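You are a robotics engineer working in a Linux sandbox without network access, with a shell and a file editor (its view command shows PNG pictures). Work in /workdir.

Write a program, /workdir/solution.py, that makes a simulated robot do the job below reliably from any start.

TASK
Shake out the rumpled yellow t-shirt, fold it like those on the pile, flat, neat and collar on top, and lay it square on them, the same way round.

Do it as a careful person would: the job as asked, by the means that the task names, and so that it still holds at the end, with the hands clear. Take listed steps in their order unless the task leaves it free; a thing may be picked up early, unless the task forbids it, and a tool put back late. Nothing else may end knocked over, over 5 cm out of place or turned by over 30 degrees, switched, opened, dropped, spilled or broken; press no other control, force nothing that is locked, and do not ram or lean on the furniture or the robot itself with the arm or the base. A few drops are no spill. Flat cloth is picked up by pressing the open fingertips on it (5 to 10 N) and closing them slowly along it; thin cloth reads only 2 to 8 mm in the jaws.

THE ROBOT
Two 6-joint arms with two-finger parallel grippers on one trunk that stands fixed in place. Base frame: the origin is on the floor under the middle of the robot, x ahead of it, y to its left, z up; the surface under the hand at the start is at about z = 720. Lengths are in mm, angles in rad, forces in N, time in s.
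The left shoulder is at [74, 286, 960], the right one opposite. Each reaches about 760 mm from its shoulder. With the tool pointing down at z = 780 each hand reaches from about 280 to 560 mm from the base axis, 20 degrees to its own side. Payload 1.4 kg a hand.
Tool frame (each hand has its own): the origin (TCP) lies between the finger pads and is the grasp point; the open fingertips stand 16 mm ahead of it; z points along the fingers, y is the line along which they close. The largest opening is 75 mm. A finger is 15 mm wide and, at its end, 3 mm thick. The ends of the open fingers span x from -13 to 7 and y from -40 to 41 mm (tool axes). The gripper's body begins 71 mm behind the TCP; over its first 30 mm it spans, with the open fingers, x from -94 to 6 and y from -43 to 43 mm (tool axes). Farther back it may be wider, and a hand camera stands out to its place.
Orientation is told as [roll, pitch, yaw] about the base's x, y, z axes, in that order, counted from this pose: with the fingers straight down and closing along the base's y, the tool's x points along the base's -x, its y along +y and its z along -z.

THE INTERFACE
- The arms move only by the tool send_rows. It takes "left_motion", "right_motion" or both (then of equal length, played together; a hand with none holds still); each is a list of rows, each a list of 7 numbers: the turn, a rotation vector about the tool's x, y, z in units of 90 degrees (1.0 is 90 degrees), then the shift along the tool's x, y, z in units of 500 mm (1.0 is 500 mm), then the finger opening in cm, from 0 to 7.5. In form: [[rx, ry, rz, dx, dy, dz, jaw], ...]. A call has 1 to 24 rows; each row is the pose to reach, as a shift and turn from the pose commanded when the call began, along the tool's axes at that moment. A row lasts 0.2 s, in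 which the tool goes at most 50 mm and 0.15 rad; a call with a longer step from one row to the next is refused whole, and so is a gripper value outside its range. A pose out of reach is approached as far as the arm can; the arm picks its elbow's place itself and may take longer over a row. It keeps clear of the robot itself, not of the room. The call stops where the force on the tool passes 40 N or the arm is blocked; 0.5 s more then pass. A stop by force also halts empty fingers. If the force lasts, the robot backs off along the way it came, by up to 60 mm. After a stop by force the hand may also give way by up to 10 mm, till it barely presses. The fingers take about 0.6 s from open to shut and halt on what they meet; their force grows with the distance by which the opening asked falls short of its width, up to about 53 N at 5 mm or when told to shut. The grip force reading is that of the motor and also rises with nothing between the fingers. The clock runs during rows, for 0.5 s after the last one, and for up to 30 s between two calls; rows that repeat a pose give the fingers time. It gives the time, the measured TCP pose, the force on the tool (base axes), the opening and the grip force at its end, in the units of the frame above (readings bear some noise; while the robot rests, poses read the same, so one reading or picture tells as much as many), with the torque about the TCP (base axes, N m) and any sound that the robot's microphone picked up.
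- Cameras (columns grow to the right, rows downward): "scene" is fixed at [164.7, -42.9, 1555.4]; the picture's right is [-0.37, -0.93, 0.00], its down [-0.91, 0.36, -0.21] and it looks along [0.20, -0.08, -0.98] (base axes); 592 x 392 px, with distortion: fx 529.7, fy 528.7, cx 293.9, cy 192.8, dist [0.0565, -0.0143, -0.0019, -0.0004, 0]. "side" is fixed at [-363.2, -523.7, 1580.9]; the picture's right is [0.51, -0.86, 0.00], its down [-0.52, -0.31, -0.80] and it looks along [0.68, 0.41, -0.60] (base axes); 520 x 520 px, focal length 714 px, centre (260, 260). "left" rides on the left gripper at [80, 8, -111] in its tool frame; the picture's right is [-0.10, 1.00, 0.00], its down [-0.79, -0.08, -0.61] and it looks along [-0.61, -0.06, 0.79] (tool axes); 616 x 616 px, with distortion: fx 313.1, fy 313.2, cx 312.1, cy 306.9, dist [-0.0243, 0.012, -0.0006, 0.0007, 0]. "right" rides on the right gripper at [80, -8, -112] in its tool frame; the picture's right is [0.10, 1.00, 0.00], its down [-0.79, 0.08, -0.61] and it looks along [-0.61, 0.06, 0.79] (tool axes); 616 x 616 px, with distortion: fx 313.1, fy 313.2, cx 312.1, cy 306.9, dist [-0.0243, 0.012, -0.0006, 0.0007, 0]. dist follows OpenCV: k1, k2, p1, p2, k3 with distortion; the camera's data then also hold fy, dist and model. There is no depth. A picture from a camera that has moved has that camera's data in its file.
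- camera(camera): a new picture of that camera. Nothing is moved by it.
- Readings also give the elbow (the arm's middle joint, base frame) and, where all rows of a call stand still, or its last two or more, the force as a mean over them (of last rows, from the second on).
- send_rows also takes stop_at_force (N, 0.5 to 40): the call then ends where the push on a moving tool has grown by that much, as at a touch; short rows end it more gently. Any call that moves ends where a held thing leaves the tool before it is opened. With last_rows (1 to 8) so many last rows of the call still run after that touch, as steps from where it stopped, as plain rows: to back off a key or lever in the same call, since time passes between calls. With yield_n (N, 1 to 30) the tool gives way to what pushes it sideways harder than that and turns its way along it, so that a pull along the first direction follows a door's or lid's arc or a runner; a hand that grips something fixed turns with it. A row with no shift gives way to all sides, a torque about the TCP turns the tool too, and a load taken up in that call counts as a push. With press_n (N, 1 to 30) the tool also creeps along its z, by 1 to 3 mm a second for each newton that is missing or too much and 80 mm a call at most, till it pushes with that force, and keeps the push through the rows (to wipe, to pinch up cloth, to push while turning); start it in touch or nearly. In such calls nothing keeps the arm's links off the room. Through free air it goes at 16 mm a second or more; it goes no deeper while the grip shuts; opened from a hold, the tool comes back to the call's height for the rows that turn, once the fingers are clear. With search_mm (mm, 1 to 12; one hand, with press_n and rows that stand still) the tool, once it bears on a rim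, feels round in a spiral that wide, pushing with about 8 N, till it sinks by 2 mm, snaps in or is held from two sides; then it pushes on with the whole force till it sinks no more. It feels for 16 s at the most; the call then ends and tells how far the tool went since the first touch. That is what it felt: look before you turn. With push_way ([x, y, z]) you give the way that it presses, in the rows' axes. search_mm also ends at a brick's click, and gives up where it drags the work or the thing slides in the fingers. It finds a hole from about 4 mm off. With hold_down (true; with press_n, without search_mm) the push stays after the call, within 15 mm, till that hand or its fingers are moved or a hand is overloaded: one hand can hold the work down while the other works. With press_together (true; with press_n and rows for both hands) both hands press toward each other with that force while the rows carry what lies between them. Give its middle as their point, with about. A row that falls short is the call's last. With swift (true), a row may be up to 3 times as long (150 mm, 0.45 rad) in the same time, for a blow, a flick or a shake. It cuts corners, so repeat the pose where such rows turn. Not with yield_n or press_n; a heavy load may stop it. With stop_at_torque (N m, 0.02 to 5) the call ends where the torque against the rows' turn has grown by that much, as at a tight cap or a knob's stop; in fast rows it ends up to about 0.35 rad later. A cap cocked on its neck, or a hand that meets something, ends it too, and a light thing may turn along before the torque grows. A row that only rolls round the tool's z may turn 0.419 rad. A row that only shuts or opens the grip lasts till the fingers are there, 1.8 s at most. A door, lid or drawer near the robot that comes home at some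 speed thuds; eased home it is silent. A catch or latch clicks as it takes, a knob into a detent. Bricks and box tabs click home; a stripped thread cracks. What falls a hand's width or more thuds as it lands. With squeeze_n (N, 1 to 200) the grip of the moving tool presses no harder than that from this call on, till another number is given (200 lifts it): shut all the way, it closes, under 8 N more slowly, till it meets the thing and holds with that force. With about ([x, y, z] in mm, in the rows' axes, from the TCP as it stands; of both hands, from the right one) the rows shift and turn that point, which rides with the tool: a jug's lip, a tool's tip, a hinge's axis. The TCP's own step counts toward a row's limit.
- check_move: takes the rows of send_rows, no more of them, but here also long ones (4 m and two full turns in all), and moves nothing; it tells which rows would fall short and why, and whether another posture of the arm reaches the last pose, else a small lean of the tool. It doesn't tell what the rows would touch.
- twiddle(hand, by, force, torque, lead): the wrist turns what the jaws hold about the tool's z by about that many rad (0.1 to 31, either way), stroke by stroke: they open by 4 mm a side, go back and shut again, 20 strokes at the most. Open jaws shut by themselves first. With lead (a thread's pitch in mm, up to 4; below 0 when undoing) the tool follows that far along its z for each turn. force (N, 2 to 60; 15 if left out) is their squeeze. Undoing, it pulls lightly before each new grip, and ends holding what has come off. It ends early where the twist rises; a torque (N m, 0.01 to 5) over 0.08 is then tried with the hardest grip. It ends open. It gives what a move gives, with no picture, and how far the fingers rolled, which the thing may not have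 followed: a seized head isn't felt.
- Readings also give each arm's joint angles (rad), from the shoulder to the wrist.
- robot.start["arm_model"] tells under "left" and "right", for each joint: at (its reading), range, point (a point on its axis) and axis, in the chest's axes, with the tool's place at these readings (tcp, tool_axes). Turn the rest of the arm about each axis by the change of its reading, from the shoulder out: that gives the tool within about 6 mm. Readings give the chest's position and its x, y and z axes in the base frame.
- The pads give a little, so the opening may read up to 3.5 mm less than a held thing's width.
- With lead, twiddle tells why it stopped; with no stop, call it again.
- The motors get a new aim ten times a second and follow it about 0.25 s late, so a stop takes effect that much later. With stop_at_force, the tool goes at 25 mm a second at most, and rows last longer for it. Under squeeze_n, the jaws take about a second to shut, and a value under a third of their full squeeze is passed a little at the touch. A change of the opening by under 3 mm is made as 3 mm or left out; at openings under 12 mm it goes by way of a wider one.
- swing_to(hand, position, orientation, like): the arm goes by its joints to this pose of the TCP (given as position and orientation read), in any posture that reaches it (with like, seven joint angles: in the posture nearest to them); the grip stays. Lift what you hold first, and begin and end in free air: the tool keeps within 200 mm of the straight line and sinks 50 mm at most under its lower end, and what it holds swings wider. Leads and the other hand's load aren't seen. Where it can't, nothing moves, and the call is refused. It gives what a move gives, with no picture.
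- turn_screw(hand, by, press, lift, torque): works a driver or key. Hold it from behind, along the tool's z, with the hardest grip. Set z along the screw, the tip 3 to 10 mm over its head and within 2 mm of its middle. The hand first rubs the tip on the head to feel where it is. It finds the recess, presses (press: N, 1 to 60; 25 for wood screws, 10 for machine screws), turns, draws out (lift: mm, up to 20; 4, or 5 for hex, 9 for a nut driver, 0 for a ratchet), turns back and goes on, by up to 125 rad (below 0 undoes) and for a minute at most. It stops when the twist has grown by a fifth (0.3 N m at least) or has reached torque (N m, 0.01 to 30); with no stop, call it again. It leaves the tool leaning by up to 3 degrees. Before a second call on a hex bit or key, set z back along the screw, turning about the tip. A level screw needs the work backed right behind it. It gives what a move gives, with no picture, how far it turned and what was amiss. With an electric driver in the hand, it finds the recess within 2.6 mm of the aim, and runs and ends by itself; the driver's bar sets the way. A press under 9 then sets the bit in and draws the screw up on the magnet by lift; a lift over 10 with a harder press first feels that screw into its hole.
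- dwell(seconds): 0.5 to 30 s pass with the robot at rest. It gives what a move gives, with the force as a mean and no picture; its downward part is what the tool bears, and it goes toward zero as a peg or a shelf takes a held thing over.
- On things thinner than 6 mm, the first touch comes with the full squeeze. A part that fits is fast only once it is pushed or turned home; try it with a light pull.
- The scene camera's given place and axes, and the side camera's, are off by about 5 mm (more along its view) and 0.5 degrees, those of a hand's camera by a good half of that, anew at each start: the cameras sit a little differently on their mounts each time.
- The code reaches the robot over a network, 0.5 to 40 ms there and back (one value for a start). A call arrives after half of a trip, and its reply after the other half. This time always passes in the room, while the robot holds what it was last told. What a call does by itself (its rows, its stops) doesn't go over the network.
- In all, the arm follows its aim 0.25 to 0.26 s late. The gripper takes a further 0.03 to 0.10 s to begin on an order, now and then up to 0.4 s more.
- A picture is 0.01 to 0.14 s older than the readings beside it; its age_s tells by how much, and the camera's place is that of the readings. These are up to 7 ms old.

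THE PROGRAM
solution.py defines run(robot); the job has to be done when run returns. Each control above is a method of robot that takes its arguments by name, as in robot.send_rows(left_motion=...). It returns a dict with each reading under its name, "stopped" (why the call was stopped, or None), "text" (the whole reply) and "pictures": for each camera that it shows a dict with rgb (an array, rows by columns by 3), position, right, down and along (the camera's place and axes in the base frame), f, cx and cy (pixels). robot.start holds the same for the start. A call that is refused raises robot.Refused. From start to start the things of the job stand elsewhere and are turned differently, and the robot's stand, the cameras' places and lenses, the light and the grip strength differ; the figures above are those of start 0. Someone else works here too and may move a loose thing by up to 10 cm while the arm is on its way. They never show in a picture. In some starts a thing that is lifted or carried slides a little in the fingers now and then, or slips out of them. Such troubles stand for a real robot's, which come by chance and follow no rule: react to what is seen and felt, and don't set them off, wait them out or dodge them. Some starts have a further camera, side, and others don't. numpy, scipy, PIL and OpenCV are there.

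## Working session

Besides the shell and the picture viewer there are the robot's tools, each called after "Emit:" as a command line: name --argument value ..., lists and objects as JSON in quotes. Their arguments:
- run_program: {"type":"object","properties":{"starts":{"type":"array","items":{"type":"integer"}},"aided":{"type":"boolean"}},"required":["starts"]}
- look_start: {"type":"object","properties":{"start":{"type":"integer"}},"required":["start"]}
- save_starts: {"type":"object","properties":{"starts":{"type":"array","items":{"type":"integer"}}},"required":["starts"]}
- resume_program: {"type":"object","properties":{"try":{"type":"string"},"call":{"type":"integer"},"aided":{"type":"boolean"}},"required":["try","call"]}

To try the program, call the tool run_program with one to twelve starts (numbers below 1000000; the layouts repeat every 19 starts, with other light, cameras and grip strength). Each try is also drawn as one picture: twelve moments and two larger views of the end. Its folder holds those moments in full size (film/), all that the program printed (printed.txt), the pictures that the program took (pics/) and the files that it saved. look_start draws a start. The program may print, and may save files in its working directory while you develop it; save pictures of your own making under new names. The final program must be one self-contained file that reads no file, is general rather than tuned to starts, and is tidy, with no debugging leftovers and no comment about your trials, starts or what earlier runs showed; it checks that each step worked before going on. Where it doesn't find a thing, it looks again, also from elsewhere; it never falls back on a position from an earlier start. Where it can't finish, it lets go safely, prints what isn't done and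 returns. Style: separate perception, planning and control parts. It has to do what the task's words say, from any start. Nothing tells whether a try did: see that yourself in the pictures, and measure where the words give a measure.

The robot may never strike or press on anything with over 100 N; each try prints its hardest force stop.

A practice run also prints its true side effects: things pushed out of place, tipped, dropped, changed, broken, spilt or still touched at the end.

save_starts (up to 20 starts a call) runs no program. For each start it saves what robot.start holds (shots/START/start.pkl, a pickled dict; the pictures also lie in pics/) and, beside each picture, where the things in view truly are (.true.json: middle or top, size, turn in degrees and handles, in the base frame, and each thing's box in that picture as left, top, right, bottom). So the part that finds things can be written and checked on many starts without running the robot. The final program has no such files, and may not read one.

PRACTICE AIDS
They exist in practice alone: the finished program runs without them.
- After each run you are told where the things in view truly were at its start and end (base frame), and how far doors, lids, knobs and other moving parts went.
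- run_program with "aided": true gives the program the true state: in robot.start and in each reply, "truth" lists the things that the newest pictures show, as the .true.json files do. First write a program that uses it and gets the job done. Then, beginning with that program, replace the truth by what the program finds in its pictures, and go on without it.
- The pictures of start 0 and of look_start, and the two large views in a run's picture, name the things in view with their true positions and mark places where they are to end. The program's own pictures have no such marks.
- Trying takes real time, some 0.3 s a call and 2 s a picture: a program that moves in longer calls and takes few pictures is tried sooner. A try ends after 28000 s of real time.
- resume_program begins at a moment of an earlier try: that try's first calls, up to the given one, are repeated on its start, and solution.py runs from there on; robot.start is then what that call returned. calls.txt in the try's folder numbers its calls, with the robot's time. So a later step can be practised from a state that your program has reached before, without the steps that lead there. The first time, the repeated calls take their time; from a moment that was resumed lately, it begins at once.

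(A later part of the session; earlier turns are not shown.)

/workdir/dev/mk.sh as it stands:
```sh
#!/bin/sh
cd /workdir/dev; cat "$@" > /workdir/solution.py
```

```bash
cd /workdir/src; wc -l *.py; cat mk.sh; cat a_head.py; cat e_job.py
```

```text
   70 a_head.py
  210 b_see.py
  110 c_reach.py
  150 d_arms.py
  350 e_job.py
   50 fake.py
    6 v1.py
   24 x1.py
   51 x2.py
   19 x3.py
   22 x4.py
   72 z_dev.py
 1134 total
#!/bin/bash
cd /workdir/src; cat a_head.py b_see.py c_reach.py d_arms.py e_job.py "$@" > /workdir/solution.py; python3 -m pyflakes /workdir/solution.py 2>/dev/null | head; python3 -m py_compile /workdir/solution.py && wc -l /workdir/solution.py
"""Fold the yellow t-shirt like those on the pile and lay it square on them.

The shirt is shaken out and laid front up, collar away from the robot. Both
sides are folded under along their length. The pile is slid within reach of
both hands, the strip is taken at its half line and drawn over the pile's far
edge, which turns the hem half under, and the pile is slid back to its place.

Lengths are in mm and angles in degrees unless noted. On the shirt, u runs from
the hem to the collar and v from the centre line to the left.
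"""
import contextlib
import itertools

import cv2
import numpy as np
from scipy import ndimage, optimize
from scipy.spatial.transform import Rotation

TABLE_Z = 720
HANDS = ("left", "right")
SIDE = {"left": 1, "right": -1}

# The garment's pattern in (u, v), and the pile of two folded ones.
HALF_BODY = [(0, 166.5), (257, 167), (408, 145), (440, 63), (451, 55), (437, 20)]
BODY = np.array(HALF_BODY + [(u, -v) for u, v in reversed(HALF_BODY)])
OUTLINE = np.array([(u, side * v) for side in (1, -1) for u, v in (HALF_BODY[:2] + [(247, 204), (338, 260)] + HALF_BODY[2:])[::side]])
SLEEVE_ROOM = np.array([(190, 140), (190, 300), (480, 300), (480, 120), (410, 120)], float)
FLOWER_U = 309
MIDDLE_U, COLLAR_U = 229, 446
PILE_LENGTH, PILE_WIDTH, PILE_HEIGHT = 229, 189, 42
PACKET_HEIGHT = 60
PILE_CORNERS = np.array([(u, side * v, height) for u, v in ((-113, 80), (-106, 86), (86, 94), (103, 55))
                         for side in (1, -1) for height in (8, 36)], float)


class Failed(Exception):
    """A step did not work."""


def heading(yaw):
    return np.array([np.cos(np.radians(yaw)), np.sin(np.radians(yaw))])


def bearing(vector):
    return np.degrees(np.arctan2(vector[1], vector[0]))


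def wrapped(angle):
    return (angle + 180) % 360 - 180


class Frame:
    """A place and a direction on the table."""

    def __init__(self, x, y, yaw):
        self.origin, self.yaw = np.array([x, y], float), wrapped(yaw)
        self.axes = np.array([heading(yaw), heading(yaw + 90)])

    def at(self, u, v=0):
        return self.place((u, v))

    def place(self, uv):
        return self.origin + np.asarray(uv, float) @ self.axes

    def local(self, xy):
        return (np.asarray(xy, float) - self.origin) @ self.axes.T

    def moved(self, u, v=0, turn=0):
        return Frame(*self.at(u, v), self.yaw + turn)


# ---------------------------------------------------------- planning: the job

SHAKE = [(45, 0), (-45, -15), (45, 0), (-45, -15), (45, 0), (0, 0)]
HANG_HEIGHT = 430
LAY_WAY = {1: [(235, 430), (420, 210), (560, 60), (625, 22)], -1: [(640, 440), (430, 200), (300, 60), (240, 22)]}
HALF_LINE_U, HALF_LINE_V = 206, 140
NEAR_INSET, FAR_U = 55, 385
LEANS = {"left": (-12, 42), "right": (8, -4)}
R_PINCH = (-102, -84)
R_TAKE = (10, 26)
R_WAY = [(142, 95), (67, 63), (20, 34), (0, 26)]
L_PINCH = (84, 72)
L_TAKE = (-10, -10)
L_INSET = 50
L_UP = [(-50, 80), (-115, 148)]
L_BACK = [(-67, 100), (-27, 52), (0, 28)]
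PILE_GAP = 150
PUSH_LEAN, PUSH_HEIGHT = 4, 9


def pinch_yaws(spots):
    """The hands' yaws for pinches at these places, which are then turned to lie across the robot."""
    turn = wrapped(bearing(spots["left"] - spots["right"]) - 90) if len(spots) == 2 else 0
    return {hand: np.clip(turn / 2, -35, 35) - 30 * SIDE[hand] for hand in spots}


def strain(spots):
    """How awkward pinches at these places are; infinite if they cannot be made."""
    total = 0
    if len(spots) == 2:
        ahead, aside = spots["left"] - spots["right"]
        if aside < -0.3 * abs(ahead) or np.hypot(ahead, aside) < 215:
            return np.inf
        total = abs(ahead) / np.hypot(ahead, aside) * 0.1
    for hand, yaw in pinch_yaws(spots).items():
        tip = point(spots[hand], 4)
        lean = feasible_lean(hand, tip, yaw, (0, 0), level=True)
        if np.hypot(*lean) > 32 or pose_margin(hand, tip, attitude(yaw, lean)) < 0:
            return np.inf
        total += np.hypot(*lean) / 300
    return total


def edge_grasp(view, cloth):
    """If the shirt lies about open: two pinches on an edge, and the way to lay it that brings the front up."""
    shirt, misfit, face = fit_outline(view, cloth)
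    if misfit > 0.3:
        return None
    edges = [((400, 128), (400, -128), 1, 0), ((30, 138), (30, -138), -1, 0.05)]
    edges += [((u, side * 138), (395, side * 128), None, 0.5 + u / 500) for side in (1, -1) for u in (30, 90)]
    grasps = []
    for *ends, wanted_way, cost in edges:
        places = [nearest_on(cloth, shirt.place(end)) for end in ends]
        cost += sum(np.linalg.norm(place - shirt.place(end)) for place, end in zip(places, ends)) / 100
        for left, right in (places, places[::-1]):
            way = -face * int(np.sign(Frame(*right, bearing(left - right) - 90).local(shirt.at(MIDDLE_U))[0]))
            spots = {"left": left, "right": right}
            if wanted_way in (None, way):
                grasps.append((cost + strain(spots), spots, way))
    cost, spots, way = min(grasps, key=lambda grasp: grasp[0])
    return (spots, way) if cost < 1.5 else None


def corner_grasp(cloth, held_last):
    """Pinches at pointed corners: two if the shirt is spread enough for that, and not the two that were held last."""
    corners = corners_of(cloth)
    grasps = [(1.5 - pointed + strain({hand: spot}), {hand: spot}) for spot, pointed in corners for hand in HANDS]
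    grasps += [(3, {hand: nearest_on(cloth, np.array([400, 150 * SIDE[hand]]))}) for hand in HANDS]
    if cloth.sum() * CELL ** 2 > 55000:
        for (left, left_pointed), (right, right_pointed) in itertools.permutations(corners, 2):
            spots = {"left": left, "right": right}
            again = all(any(np.linalg.norm(spot - last) < 90 for last in held_last) for spot in (left, right))
            grasps.append((again + strain(spots) - left_pointed - right_pointed, spots))
    return min(grasps, key=lambda grasp: grasp[0])[1]


def next_stretch(pile, goal, way):
    """The pile's frame after the next push, and how far from the middle of its side to push it."""
    ahead, aside = goal.origin - pile.origin
    stretches = np.ceil(abs(aside) / 135)
    aside /= stretches
    ahead = np.clip(ahead / max(stretches - 0.6, 1), -0.7 * abs(aside), 0.7 * abs(aside))
    turn = np.clip(wrapped(goal.yaw - pile.yaw), -0.1 * abs(aside), 0.1 * abs(aside))
    end = Frame(*(pile.origin + (ahead, aside)), pile.yaw + turn)
    du, dv = pile.moved(0, 0, turn / 2).local(end.origin)
    return end, np.clip((way * 80 ** 2 * np.radians(turn) - PILE_WIDTH / 2 * du) / abs(dv), -60, 60)


def pushing_pose(pile, way, offset, gap, height):
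    """The right hand's pose beside the pile, for a push to the left (way 1) or right (way -1)."""
    return point(pile.at(offset, -way * (PILE_WIDTH / 2 + gap)), height), pile.yaw - 93 * way, -way * PUSH_LEAN * pile.axes[1]


class Job:
    def __init__(self, robot):
        self.arms = Arms(robot)
        self.home = self.pile = None
        self.pile_corners = PILE_CORNERS
        self.held_last = []
        self.on_pile = self.fetched = False

    # Looking

    def find_pile(self):
        """Looks for the pile with the right hand's camera, from one place after another."""
        near = [] if self.pile is None else [self.pile.origin + [-40, -30]]
        for xy in near + [(330, -420), (330, -280), (420, -520), (450, -330), (330, -120)]:
            self.arms.move({"right": [(point(xy, 165), -20, (0, 0))]})
            view = self.arms.look("right")
            fits = [(*fit_pile(view, patch), flower_place(view, patch, PILE_HEIGHT)) for patch in view.large_patches()]
            piles = [pile for pile, misfit, seen, flower in fits if misfit < 0.1 and seen > 0.4 and abs(pile.yaw) < 35
                     and flower is not None and np.linalg.norm(pile.local(flower)) < 45]
            if piles:
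                self.pile = min(piles, key=lambda pile: pile.origin[1])
                return
        raise Failed("the pile was not found")

    def sight_pile(self, way):
        """Measures the pile from close by, with the hand over the side on which it pushes."""
        for _ in range(3):
            self.arms.move({"right": [pushing_pose(self.pile, way, 0, 28, 95)]})
            view = self.arms.look("right")
            pile, misfit, seen = fit_pile(view, view.patch_near(self.pile.origin), self.pile_corners, self.pile)
            if misfit > 0.35 or seen < 0.12:
                raise Failed("the pile was not seen from close by")
            off, self.pile = np.linalg.norm(pile.origin - self.pile.origin), pile
            if off < 35:
                return

    def refine_pile(self, view):
        """Blends what the scene camera shows of the pile into its place."""
        pile, _, seen = fit_pile(view, view.cloth, expected=self.pile)
        if seen > 0.8 and np.linalg.norm(pile.origin - self.pile.origin) < 40:
            self.pile = Frame(*(pile.origin + (0.2, 0.5) * (self.pile.origin - pile.origin)), pile.yaw)

    def see_shirt(self):
        """The scene's view with the hands aside, and the shirt's cloth in it."""
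        self.arms.park()
        view = self.arms.look()
        return view, cloth_beside(view, self.pile)

    def approach(self, cloth, hand, *where, **how):
        """Brings a hand over its pinch, and makes sure that the shirt still lies as it was seen."""
        self.arms.hover(hand, *where, **how)
        if has_moved(cloth, self.arms.look()):
            raise Failed("the shirt has been moved")

    # Spreading

    def stretch(self, x, y, half):
        """Takes the hands apart until the cloth between them is taut; returns half of their distance."""
        slack = None
        for half in np.arange(half, 290, 15):
            self.arms.move({hand: [(point((x, y + SIDE[hand] * half), HANG_HEIGHT), -30 * SIDE[hand], (0, 0))] for hand in HANDS})
            slack = self.arms.tension() if slack is None else min(slack, self.arms.tension())
            if self.arms.tension() > slack + 6:
                return half - 12
        return half

    def hang_and_lay(self, spots, way, height=10, taut=False):
        """Lifts the shirt at one place or two, shakes it and lays it down moving ahead (way 1) or back (way -1)."""
        arms, yaws = self.arms, pinch_yaws(spots)
        for hand in sorted(spots, key=lambda hand: -spots[hand][0]):
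            arms.pinch(hand, spots[hand], yaws[hand], opening=44, height=height)
        half = np.linalg.norm(np.ptp(list(spots.values()), axis=0)) / 2
        y = np.clip(self.pile.origin[1] + 400, -50, 90)

        def carry(stages, step):
            arms.move({hand: [(point((x, y + SIDE[hand] * half), z), -30 * SIDE[hand], (0, 0)) for x, z in stages]
                       for hand in spots}, step=step)

        arms.move({hand: arms.shifted(hand, [0, 0, 130]) for hand in spots})
        carry([(430, HANG_HEIGHT)], 45)
        self.on_pile, self.pile_corners = False, PILE_CORNERS
        if len(spots) == 2 and not taut:
            half = self.stretch(430, y, min(half, 260))
        carry([(430 + dx, HANG_HEIGHT + dz) for dx, dz in SHAKE] + LAY_WAY[way][:1], 48)
        carry(LAY_WAY[way][1:], 38)
        self.held_last = [arms.tip(hand)[:2] for hand in spots]
        arms.let_go(list(spots), (way, 0))

    def spread(self, view, cloth):
        """Opens a rumpled or wrongly turned shirt by one more step."""
        grasp = edge_grasp(view, cloth)
        spots, way = grasp or (corner_grasp(cloth, self.held_last), -1)
        first = max(spots, key=lambda hand: spots[hand][0])
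        self.approach(cloth, first, spots[first], pinch_yaws(spots)[first], opening=44, height=10)
        self.hang_and_lay(spots, way, taut=grasp is not None)

    # Folding

    def shake_and_halve(self, lie, cloth):
        """Lifts the shirt by its half line, shakes it out and lays it down with the hem half under."""
        arms, line = self.arms, lie.frame.moved(HALF_LINE_U)
        where = {hand: (line.at(0, SIDE[hand] * HALF_LINE_V), line.yaw - 90 * SIDE[hand]) for hand in HANDS}
        self.approach(cloth, "left", *where["left"], opening=45)
        for hand in HANDS:
            arms.pinch(hand, *where[hand], opening=45, retreat=-5 * SIDE[hand] * line.axes[1])
        half = np.linalg.norm(arms.state("left")[0] - arms.state("right")[0]) / 2 + 3

        def carry(stages, step):
            arms.move({hand: [(point(frame.at(0, SIDE[hand] * half), height), frame.yaw - 90 * SIDE[hand], (0, 0))
                              for frame, height in stages] for hand in HANDS}, step=step)

        out = Frame(640, max(60, self.pile.origin[1] + 385 * (not self.fetched)), 0)
        shake = [(out.moved(-110), 310), (out.moved(-130), 275)] * 3
        carry([(line, 120), (Frame(max(line.origin[0], 460), line.origin[1], 0), 275)] + shake + [(out, 270)], 45)
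        carry([(out.moved(-30), 215), (out.moved(-170), 90), (out.moved(-250), 35), (out.moved(-335), 18)], 35)
        arms.let_go(HANDS, (-1, 0))

    def take_crease(self, shirt, near, far, base):
        """Pinches a side's fold line at two (u, v), the near one with the left hand; returns the (u, v) that are held."""
        arms = self.arms
        arms.pinch("left", shirt.place(near), shirt.yaw, opening=52, height=base + 8, retreat=7 * shirt.axes[0])
        arms.move({"left": [(point(arms.state("left")[0][:2], base + 22), shirt.yaw, LEANS["left"])]}, step=30)
        arms.pinch("right", shirt.place(far), shirt.yaw, (8, 0), opening=52, height=base + 8)
        return np.array([shirt.local(arms.state(hand)[0][:2]) for hand in HANDS])

    def carry_crease(self, held, stages, step):
        """Moves the held (u, v) through stages of (shirt frame, height)."""
        self.arms.move({hand: [(point(shirt.place(uv), height), shirt.yaw, LEANS[hand]) for shirt, height in stages]
                        for hand, uv in zip(HANDS, held)}, step=step)

    def lay_crease(self, lie, held, take, stages, step, side):
        """Lays the held fold line on the pile's edge and lets go."""
        goal = self.pile.moved(-(lie.near_edge + COLLAR_U) / 2)
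        self.carry_crease(held + np.outer(take, (0, 1)), [(goal.moved(0, v), PILE_HEIGHT + height) for v, height in stages], step)
        for hand in ("right", "left"):
            self.arms.let_go([hand], side * goal.axes[1])

    def fold_right(self, lie, cloth):
        """Lifts the right fold line and draws the shirt onto the pile, which turns the right side under."""
        shirt, near, far = lie.frame, (lie.near_edge + NEAR_INSET, R_PINCH[0]), (FAR_U, R_PINCH[1])
        self.approach(cloth, "left", shirt.place(near), shirt.yaw, opening=52, height=8)
        held = self.take_crease(shirt, near, far, 0)
        self.carry_crease(held, [(shirt.moved(0, 15), 70), (shirt.moved(0, 15), 135)], 30)
        self.on_pile = True
        self.lay_crease(lie, held, R_TAKE, R_WAY, 30, -1)

    def fold_left(self, lie):
        """Lifts the left fold line over the pile and lays it back, which turns the left side under."""
        view = self.arms.look()
        flower = flower_place(view, view.patch_near(self.pile.origin), PILE_HEIGHT + 12)
        if flower is None or np.linalg.norm(self.pile.local(flower)) > 70:
            raise Failed("the shirt does not lie on the pile")
        shirt = Frame(*flower, self.pile.yaw).moved(-FLOWER_U)
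        print("on pile", self.pile.local(flower).round())
        held = self.take_crease(shirt, (lie.near_edge + L_INSET, L_PINCH[0]), (FAR_U, L_PINCH[1]), PILE_HEIGHT + 4)
        self.carry_crease(held, [(shirt.moved(0, v), PILE_HEIGHT + height) for v, height in L_UP], 30)
        self.lay_crease(lie, held, L_TAKE, L_BACK, 25, 1)

    def check_packet(self):
        view = self.arms.look()
        self.pile_corners = Packet(view, view.patch_near(self.pile.origin), self.pile).corners

    # Sliding the pile

    def push(self, way, end, offset):
        """Pushes the pile by its lower shirt, and keeps the fingertips just over the table by their readings."""
        arms, start = self.arms, self.pile
        arms.move({"right": [pushing_pose(start, way, offset, 28, z) for z in (70, PUSH_HEIGHT + 5)]}, step=40)
        arms.trust_height("right", 0.5)
        arms.move({"right": [pushing_pose(start, way, offset, 4, PUSH_HEIGHT)]}, step=15)
        count = int(np.linalg.norm(end.origin - start.origin) / 50) + 1
        for share in np.arange(1, count + 1) / count:
            arms.trust_height("right", 0.7)
            self.pile = Frame(*(start.origin + share * (end.origin - start.origin)), start.yaw + share * (end.yaw - start.yaw))
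            arms.move({"right": [pushing_pose(self.pile, way, offset, 0, PUSH_HEIGHT)]}, step=20)
        arms.move({"right": [pushing_pose(end, way, offset, 28, z) for z in (PUSH_HEIGHT + 5, 70)]}, step=40)

    def slide_pile(self, goal):
        """Pushes the pile sideways to the goal, and measures it after each stretch."""
        way = int(np.sign(goal.origin[1] - self.pile.origin[1]))
        self.arms.jaw["right"] = 75
        for _ in range(6):
            self.sight_pile(way)
            if way * (goal.origin[1] - self.pile.origin[1]) < 18:
                return
            self.push(way, *next_stretch(self.pile, goal, way))
        raise Failed("the pile does not slide")

    def fetch_pile(self, lie):
        """Notes the pile's place as it will be seen on the way back, and slides it up to the shirt."""
        if self.home is None:
            self.arms.jaw["right"] = 75
            self.sight_pile(-1)
            self.home = self.pile
        self.fetched = True
        self.slide_pile(Frame(*lie.frame.at(325, -PILE_GAP - PILE_WIDTH / 2), 0))

    def return_pile(self):
        """Slides the pile back to where it stood."""
        self.slide_pile(self.home)
        if np.linalg.norm(self.pile.origin - self.home.origin) > 40:
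            raise Failed("the pile is not back in its place")
        self.fetched = False

    # The whole

    def advance(self):
        """Does the step that the shirt's lie calls for; tells whether the shirt now lies folded on the pile."""
        if self.on_pile:
            raise Failed("on pile")
        view, cloth = self.see_shirt()
        lie = read_lie(view, cloth)
        if lie is None or abs(lie.frame.yaw) > 20:
            if self.fetched:
                self.return_pile()
            else:
                self.spread(view, cloth)
        elif not lie.halved:
            self.shake_and_halve(lie, cloth)
        elif lie.frame.local(self.pile.origin)[1] < -PILE_GAP - PILE_WIDTH / 2 - 45:
            self.fetch_pile(lie)
        else:
            self.refine_pile(view)
            self.fold_right(lie, cloth)
            self.fold_left(lie)
            self.check_packet()
            return True
        return False

    def do(self):
        self.arms.park()
        self.find_pile()
        for _ in range(STEPS):
            try:
                if self.advance():
                    break
            except Failed as trouble:
                print("Trouble:", trouble)
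                self.arms.withdraw()
                if self.on_pile:
                    break
        if self.fetched:
            self.return_pile()
        self.arms.park()


STEPS = 4


def run(robot):
    job = Job(robot)
    try:
        job.do()
    except Failed as trouble:
        print("Not done:", trouble)
        job.arms.withdraw()
```

```bash
cd /workdir/src; cat c_reach.py d_arms.py
```

```text
# ------------------------------------------------------- planning: hand poses
# A hand's pose is told by its fingertips' place, its yaw and its lean, which is
# a vector in degrees that points the way the wrist is tipped from upright.

FINGERS_DOWN = np.diag([-1.0, 1.0, -1.0])
TIP_AHEAD = 16
HAND_HULL = np.array([[100, 0, -112], [100, 0, -150], [-94, 43, -87], [-94, -43, -87],
                      [6, 43, -87], [6, -43, -87], [-90, 0, -200], [0, 0, -200]], float)
LEAN_STEPS = np.array(sorted(np.mgrid[-90:91:2, -90:91:2].reshape(2, -1).T.tolist(), key=lambda l: np.hypot(*l)), float)


def attitude(yaw, lean):
    lean = np.radians(lean)
    tilt = Rotation.from_rotvec(np.stack([-lean[..., 1], lean[..., 0], 0 * lean[..., 0]], -1))
    return tilt.as_matrix() @ Rotation.from_euler("z", yaw, degrees=True).as_matrix() @ FINGERS_DOWN


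def yaw_and_lean(axes):
    up = -axes[:, 2]
    out = np.hypot(*up[:2])
    lean = np.degrees(np.arctan2(out, up[2])) * up[:2] / max(out, 1e-9)
    upright = (attitude(0, lean) @ FINGERS_DOWN).T @ axes @ FINGERS_DOWN
    return bearing(upright[:2, 0]), lean


def arm_margin(hand, tip, axes):
    """How far inside its reach and joint ranges the arm is, and the roll of its wrist (rad)."""
    upper_arm, forearm = 264, 252.2
    x, z = axes[..., :, 0], axes[..., :, 2]
    wrist = tip - 182.3 * z - 44 * x - [60, SIDE[hand] * 300, 960]
    radius = np.hypot(wrist[..., 0], wrist[..., 1])
    outward = wrist * [1, 1, 0] / radius[..., None]
    z_outward = (z * outward).sum(-1)
    pitch = np.arctan2(z_outward, z[..., 2]) % (2 * np.pi)
    out, up = radius - 20 - 74 * np.sin(pitch), wrist[..., 2] - 74 * np.cos(pitch)
    span = np.hypot(out, up)
    elbow = np.arccos(np.clip((span ** 2 - upper_arm ** 2 - forearm ** 2) / (2 * upper_arm * forearm), -1, 1))
    shoulder = np.arctan2(out, up) - np.arctan2(forearm * np.sin(elbow), upper_arm + forearm * np.cos(elbow))
    bend = pitch - shoulder - elbow - 0.24
    unrolled = outward * np.cos(pitch)[..., None] - np.sin(pitch)[..., None] * [0, 0, 1]
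    roll = np.arctan2((np.cross(unrolled, x) * z).sum(-1), (unrolled * x).sum(-1))
    joints = np.minimum.reduce([1.47 - np.abs(bend), 2.75 - elbow, shoulder + 1.45, 1.95 - shoulder,
                                np.hypot(z_outward, z[..., 2]) - 0.2])
    return np.minimum(506 - span, 200 * joints), roll


def pose_margin(hand, tip, axes):
    """Positive where the arm reaches the pose and the hand is clear of the table and the robot's base."""
    hull = tip + np.einsum("...ij,kj->...ki", axes, HAND_HULL)
    clear = np.minimum(hull[..., 2] - TABLE_Z - 18, np.maximum(hull[..., 0] - 167, hull[..., 2] - 885)).min(-1)
    return np.minimum(arm_margin(hand, tip, axes)[0], clear)


def feasible_lean(hand, tip, yaw, lean, level=False):
    """The lean nearest to the wished one that can be reached; with level, both fingertips stay equally high."""
    lean = np.array(lean, float)
    if pose_margin(hand, tip, attitude(yaw, lean)) >= 0:
        return lean
    leans = lean + (np.outer(sorted(range(-90, 91), key=abs), heading(yaw)) if level else LEAN_STEPS)
    leans = leans[np.hypot(*leans.T) < 85]
    margins = pose_margin(hand, tip, attitude(yaw, leans))
    return leans[np.argmax(np.minimum(margins, 0))]


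def tool_pose(hand, tip, yaw, lean):
    """The TCP and the tool's axes, with the roll kept within the wrist's range."""
    axes = attitude(yaw, lean)
    for _ in range(3):
        roll = arm_margin(hand, tip, axes)[1]
        axes = axes @ Rotation.from_euler("z", np.clip(roll, -1.97, 1.97) - roll).as_matrix()
    return tip - TIP_AHEAD * axes[:, 2], axes


def turn_between(first, second):
    return Rotation.from_matrix(second @ first.T).as_rotvec()


def plan_poses(starts, ways, step, level):
    """Tool poses that lead each hand from its (tip, yaw, lean) through its way points, in step with the other."""
    poses = {hand: [] for hand in ways}
    for goals in zip(*ways.values()):
        ends = {hand: (tip, yaw, feasible_lean(hand, tip, yaw, lean, level)) for hand, (tip, yaw, lean) in zip(ways, goals)}
        count = 1
        for hand, end in ends.items():
            shift = np.linalg.norm(tool_pose(hand, *starts[hand])[0] - tool_pose(hand, *end)[0])
            turn = np.hypot(end[1] - starts[hand][1], np.linalg.norm(end[2] - starts[hand][2]))
            count = max(count, int(np.ceil(max(shift / step, turn / 8))))
        for hand, end in ends.items():
            for share in np.arange(1, count) / count:
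                tip, yaw, lean = (a + share * (b - a) for a, b in zip(starts[hand], end))
                poses[hand].append(tool_pose(hand, tip, yaw, feasible_lean(hand, tip, yaw, lean)))
            poses[hand].append(tool_pose(hand, *end))
        starts = ends
    return poses


def subdivided(starts, poses):
    """The same poses, with more put in wherever a step is too long for one row."""
    rows = {hand: [] for hand in poses}
    for goals in zip(*poses.values()):
        steps = {hand: (p - starts[hand][0], turn_between(starts[hand][1], axes)) for hand, (p, axes) in zip(poses, goals)}
        count = max(int(max(np.linalg.norm(shift) / 49.5, np.linalg.norm(turn) / 0.148)) + 1 for shift, turn in steps.values())
        for hand, (shift, turn) in steps.items():
            p, axes = starts[hand]
            rows[hand] += [(p + share * shift, Rotation.from_rotvec(share * turn).as_matrix() @ axes)
                           for share in np.arange(1, count + 1) / count]
        starts = dict(zip(poses, goals))
    return rows


# ------------------------------------------------------------------- control

CLOTH_WIDTH = 1.2
ROWS_AHEAD_OF_FINGERS = 240


def point(xy, height):
    return np.r_[xy, TABLE_Z + height]


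class Arms:
    """Both arms: remembers what was commanded and turns planned poses into rows."""

    def __init__(self, robot):
        self.robot, self.reply = robot, robot.start
        self.command = {hand: self.measured(hand) for hand in HANDS}
        self.jaw = {hand: min(self.width(hand), 75) * (self.width(hand) > 14) for hand in HANDS}
        self.holding = set()

    def measured(self, hand):
        axes = Rotation.from_euler("xyz", self.reply[hand + "_orientation"]).as_matrix() @ FINGERS_DOWN
        return np.array(self.reply[hand + "_position"], float), axes

    def width(self, hand):
        return self.reply[hand + "_grip_width"]

    def state(self, hand):
        """The commanded (tip, yaw, lean)."""
        tcp, axes = self.command[hand]
        return (tcp + TIP_AHEAD * axes[:, 2], *yaw_and_lean(axes))

    def tip(self, hand):
        """Where the fingertips are read to be."""
        tcp, axes = self.measured(hand)
        return tcp + TIP_AHEAD * axes[:, 2]

    def look(self, camera="scene"):
        return TopView(self.robot.camera(camera=camera)["pictures"][camera], ROWS_AHEAD_OF_FINGERS * (camera in HANDS))

    def rows(self, hand, poses):
        tcp, axes = self.command[hand]
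        return [np.r_[Rotation.from_matrix(axes.T @ turned).as_rotvec() / (np.pi / 2),
                      axes.T @ (place - tcp) / 500, self.jaw[hand] / 10].tolist() for place, turned in poses]

    def play(self, poses, **options):
        """Runs through the poses; fails if the arms are stopped, end far off or lose the cloth."""
        poses = subdivided(self.command, poses)
        for first in range(0, len(next(iter(poses.values()))), 24):
            part = {hand: poses[hand][first:first + 24] for hand in poses}
            self.reply = self.robot.send_rows(**{hand + "_motion": self.rows(hand, part[hand]) for hand in part}, **options)
            lagging = [hand for hand in part if np.linalg.norm(self.measured(hand)[0] - part[hand][-1][0]) > 35]
            for hand in part:
                cut_short = self.reply["stopped"] or "short" in self.reply["text"] or hand in lagging
                self.command[hand] = self.measured(hand) if cut_short else part[hand][-1]
            if any(self.width(hand) < CLOTH_WIDTH / 2 for hand in self.holding):
                raise Failed("the cloth slipped from the fingers")
            if self.reply["stopped"]:
                raise Failed(f"the arms were stopped: {self.reply['stopped']}")
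            if lagging and "press_n" not in options:
                raise Failed(f"the {lagging[0]} hand did not get to its place")

    def move(self, ways, step=48, level=False):
        """Leads each hand through its list of (tip, yaw, lean), step mm to the row."""
        self.play(plan_poses({hand: self.state(hand) for hand in ways}, ways, step, level))

    def shifted(self, hand, *shifts):
        """Way points at these shifts from where the hand is, turned as it is."""
        tip, yaw, lean = self.state(hand)
        return [(tip + shift, yaw, lean) for shift in shifts]

    def set_jaws(self, hands, opening):
        self.jaw.update({hand: opening for hand in hands})
        self.holding -= set(hands)
        self.play({hand: [self.command[hand]] for hand in hands})

    def press(self, hand, force):
        """Lowers the hand until it bears on what is under it."""
        down = (self.command[hand][1].T @ [0, 0, -1]).tolist()
        for _ in range(3):
            self.play({hand: [self.command[hand]] * 4}, press_n=force, push_way=down)
            if self.reply[hand + "_wrist_force"][2] > 0.4 * force:
                return

    def trust_height(self, hand, share=1.0):
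        """Takes over a share of the read height, so that the next move makes up for the arm's sag."""
        tcp, axes = self.command[hand]
        self.command[hand] = (tcp + [0, 0, share * (self.measured(hand)[0][2] - tcp[2])], axes)

    def rise(self, hand, height):
        """Lifts the hand after a press, and takes over the height that the press has left it at."""
        tcp, axes = self.command[hand]
        self.play({hand: [(tcp + [0, 0, height * share], axes) for share in (1 / 3, 2 / 3, 1)]})
        self.trust_height(hand)

    def tension(self):
        """How hard the cloth between the hands pulls them together."""
        return (self.reply["right_wrist_force"][1] - self.reply["left_wrist_force"][1]) / 2

    def hover(self, hand, xy, yaw, lean=(0, 0), opening=50, height=4):
        """Brings the open hand over a place where it is to pinch."""
        self.jaw[hand] = opening
        lean = feasible_lean(hand, point(xy, height), yaw, lean, level=True)
        self.move({hand: [(point(xy, height + 45), yaw, lean)]})

    def pinch(self, hand, xy, yaw, lean=(0, 0), opening=50, height=4, retreat=(0, 0)):
        """Presses the open fingertips on the cloth, closes them and lifts a little; each new try is further by retreat."""
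        for attempt in range(3):
            place = xy + attempt * np.asarray(retreat)
            if self.jaw[hand] != opening or np.linalg.norm(self.state(hand)[0] - point(place, height + 45)) > 3:
                self.hover(hand, place, yaw, lean, opening, height)
            self.move({hand: [(point(place, height), yaw, lean)]}, step=25, level=True)
            self.press(hand, 10)
            self.set_jaws([hand], 0)
            self.rise(hand, 24)
            if self.width(hand) > CLOTH_WIDTH:
                self.holding.add(hand)
                return
            self.set_jaws([hand], opening)
        raise Failed(f"the {hand} hand could not pinch the cloth")

    def let_go(self, hands, way_out):
        """Opens, draws the fingers out of the cloth along way_out and parks."""
        self.set_jaws(hands, 30)
        out = np.asarray(way_out)
        self.move({hand: self.shifted(hand, np.r_[14 * out, 10], np.r_[18 * out + [0, 8 * SIDE[hand]], 80]) + [parked(hand)]
                   for hand in hands})

    def park(self, hands=HANDS):
        """Takes the hands up and aside, out of the scene camera's view of the work."""
        away = [hand for hand in hands if np.linalg.norm(self.state(hand)[0] - parked(hand)[0]) > 20]
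        if away:
            self.move({hand: self.shifted(hand, [0, 0, max(0, 840 - self.state(hand)[0][2])]) + [parked(hand)] for hand in away})

    def withdraw(self):
        """Lets go of whatever is held, low over the table, and parks one hand after the other as far as they can go."""
        held, self.holding = [hand for hand in HANDS if hand in self.holding], set()
        with contextlib.suppress(Failed):
            if held:
                self.move({hand: self.shifted(hand, [0, 0, min(0, TABLE_Z + 110 - self.state(hand)[0][2])]) for hand in held}, step=35)
        with contextlib.suppress(Failed):
            self.set_jaws(HANDS, 50)
        for hand in 2 * sorted(HANDS, key=lambda hand: -self.state(hand)[0][0]):
            with contextlib.suppress(Failed):
                self.park([hand])


def parked(hand):
    return np.array([330.0, 420 * SIDE[hand], 885]), 20 * SIDE[hand], (0, 0)
```

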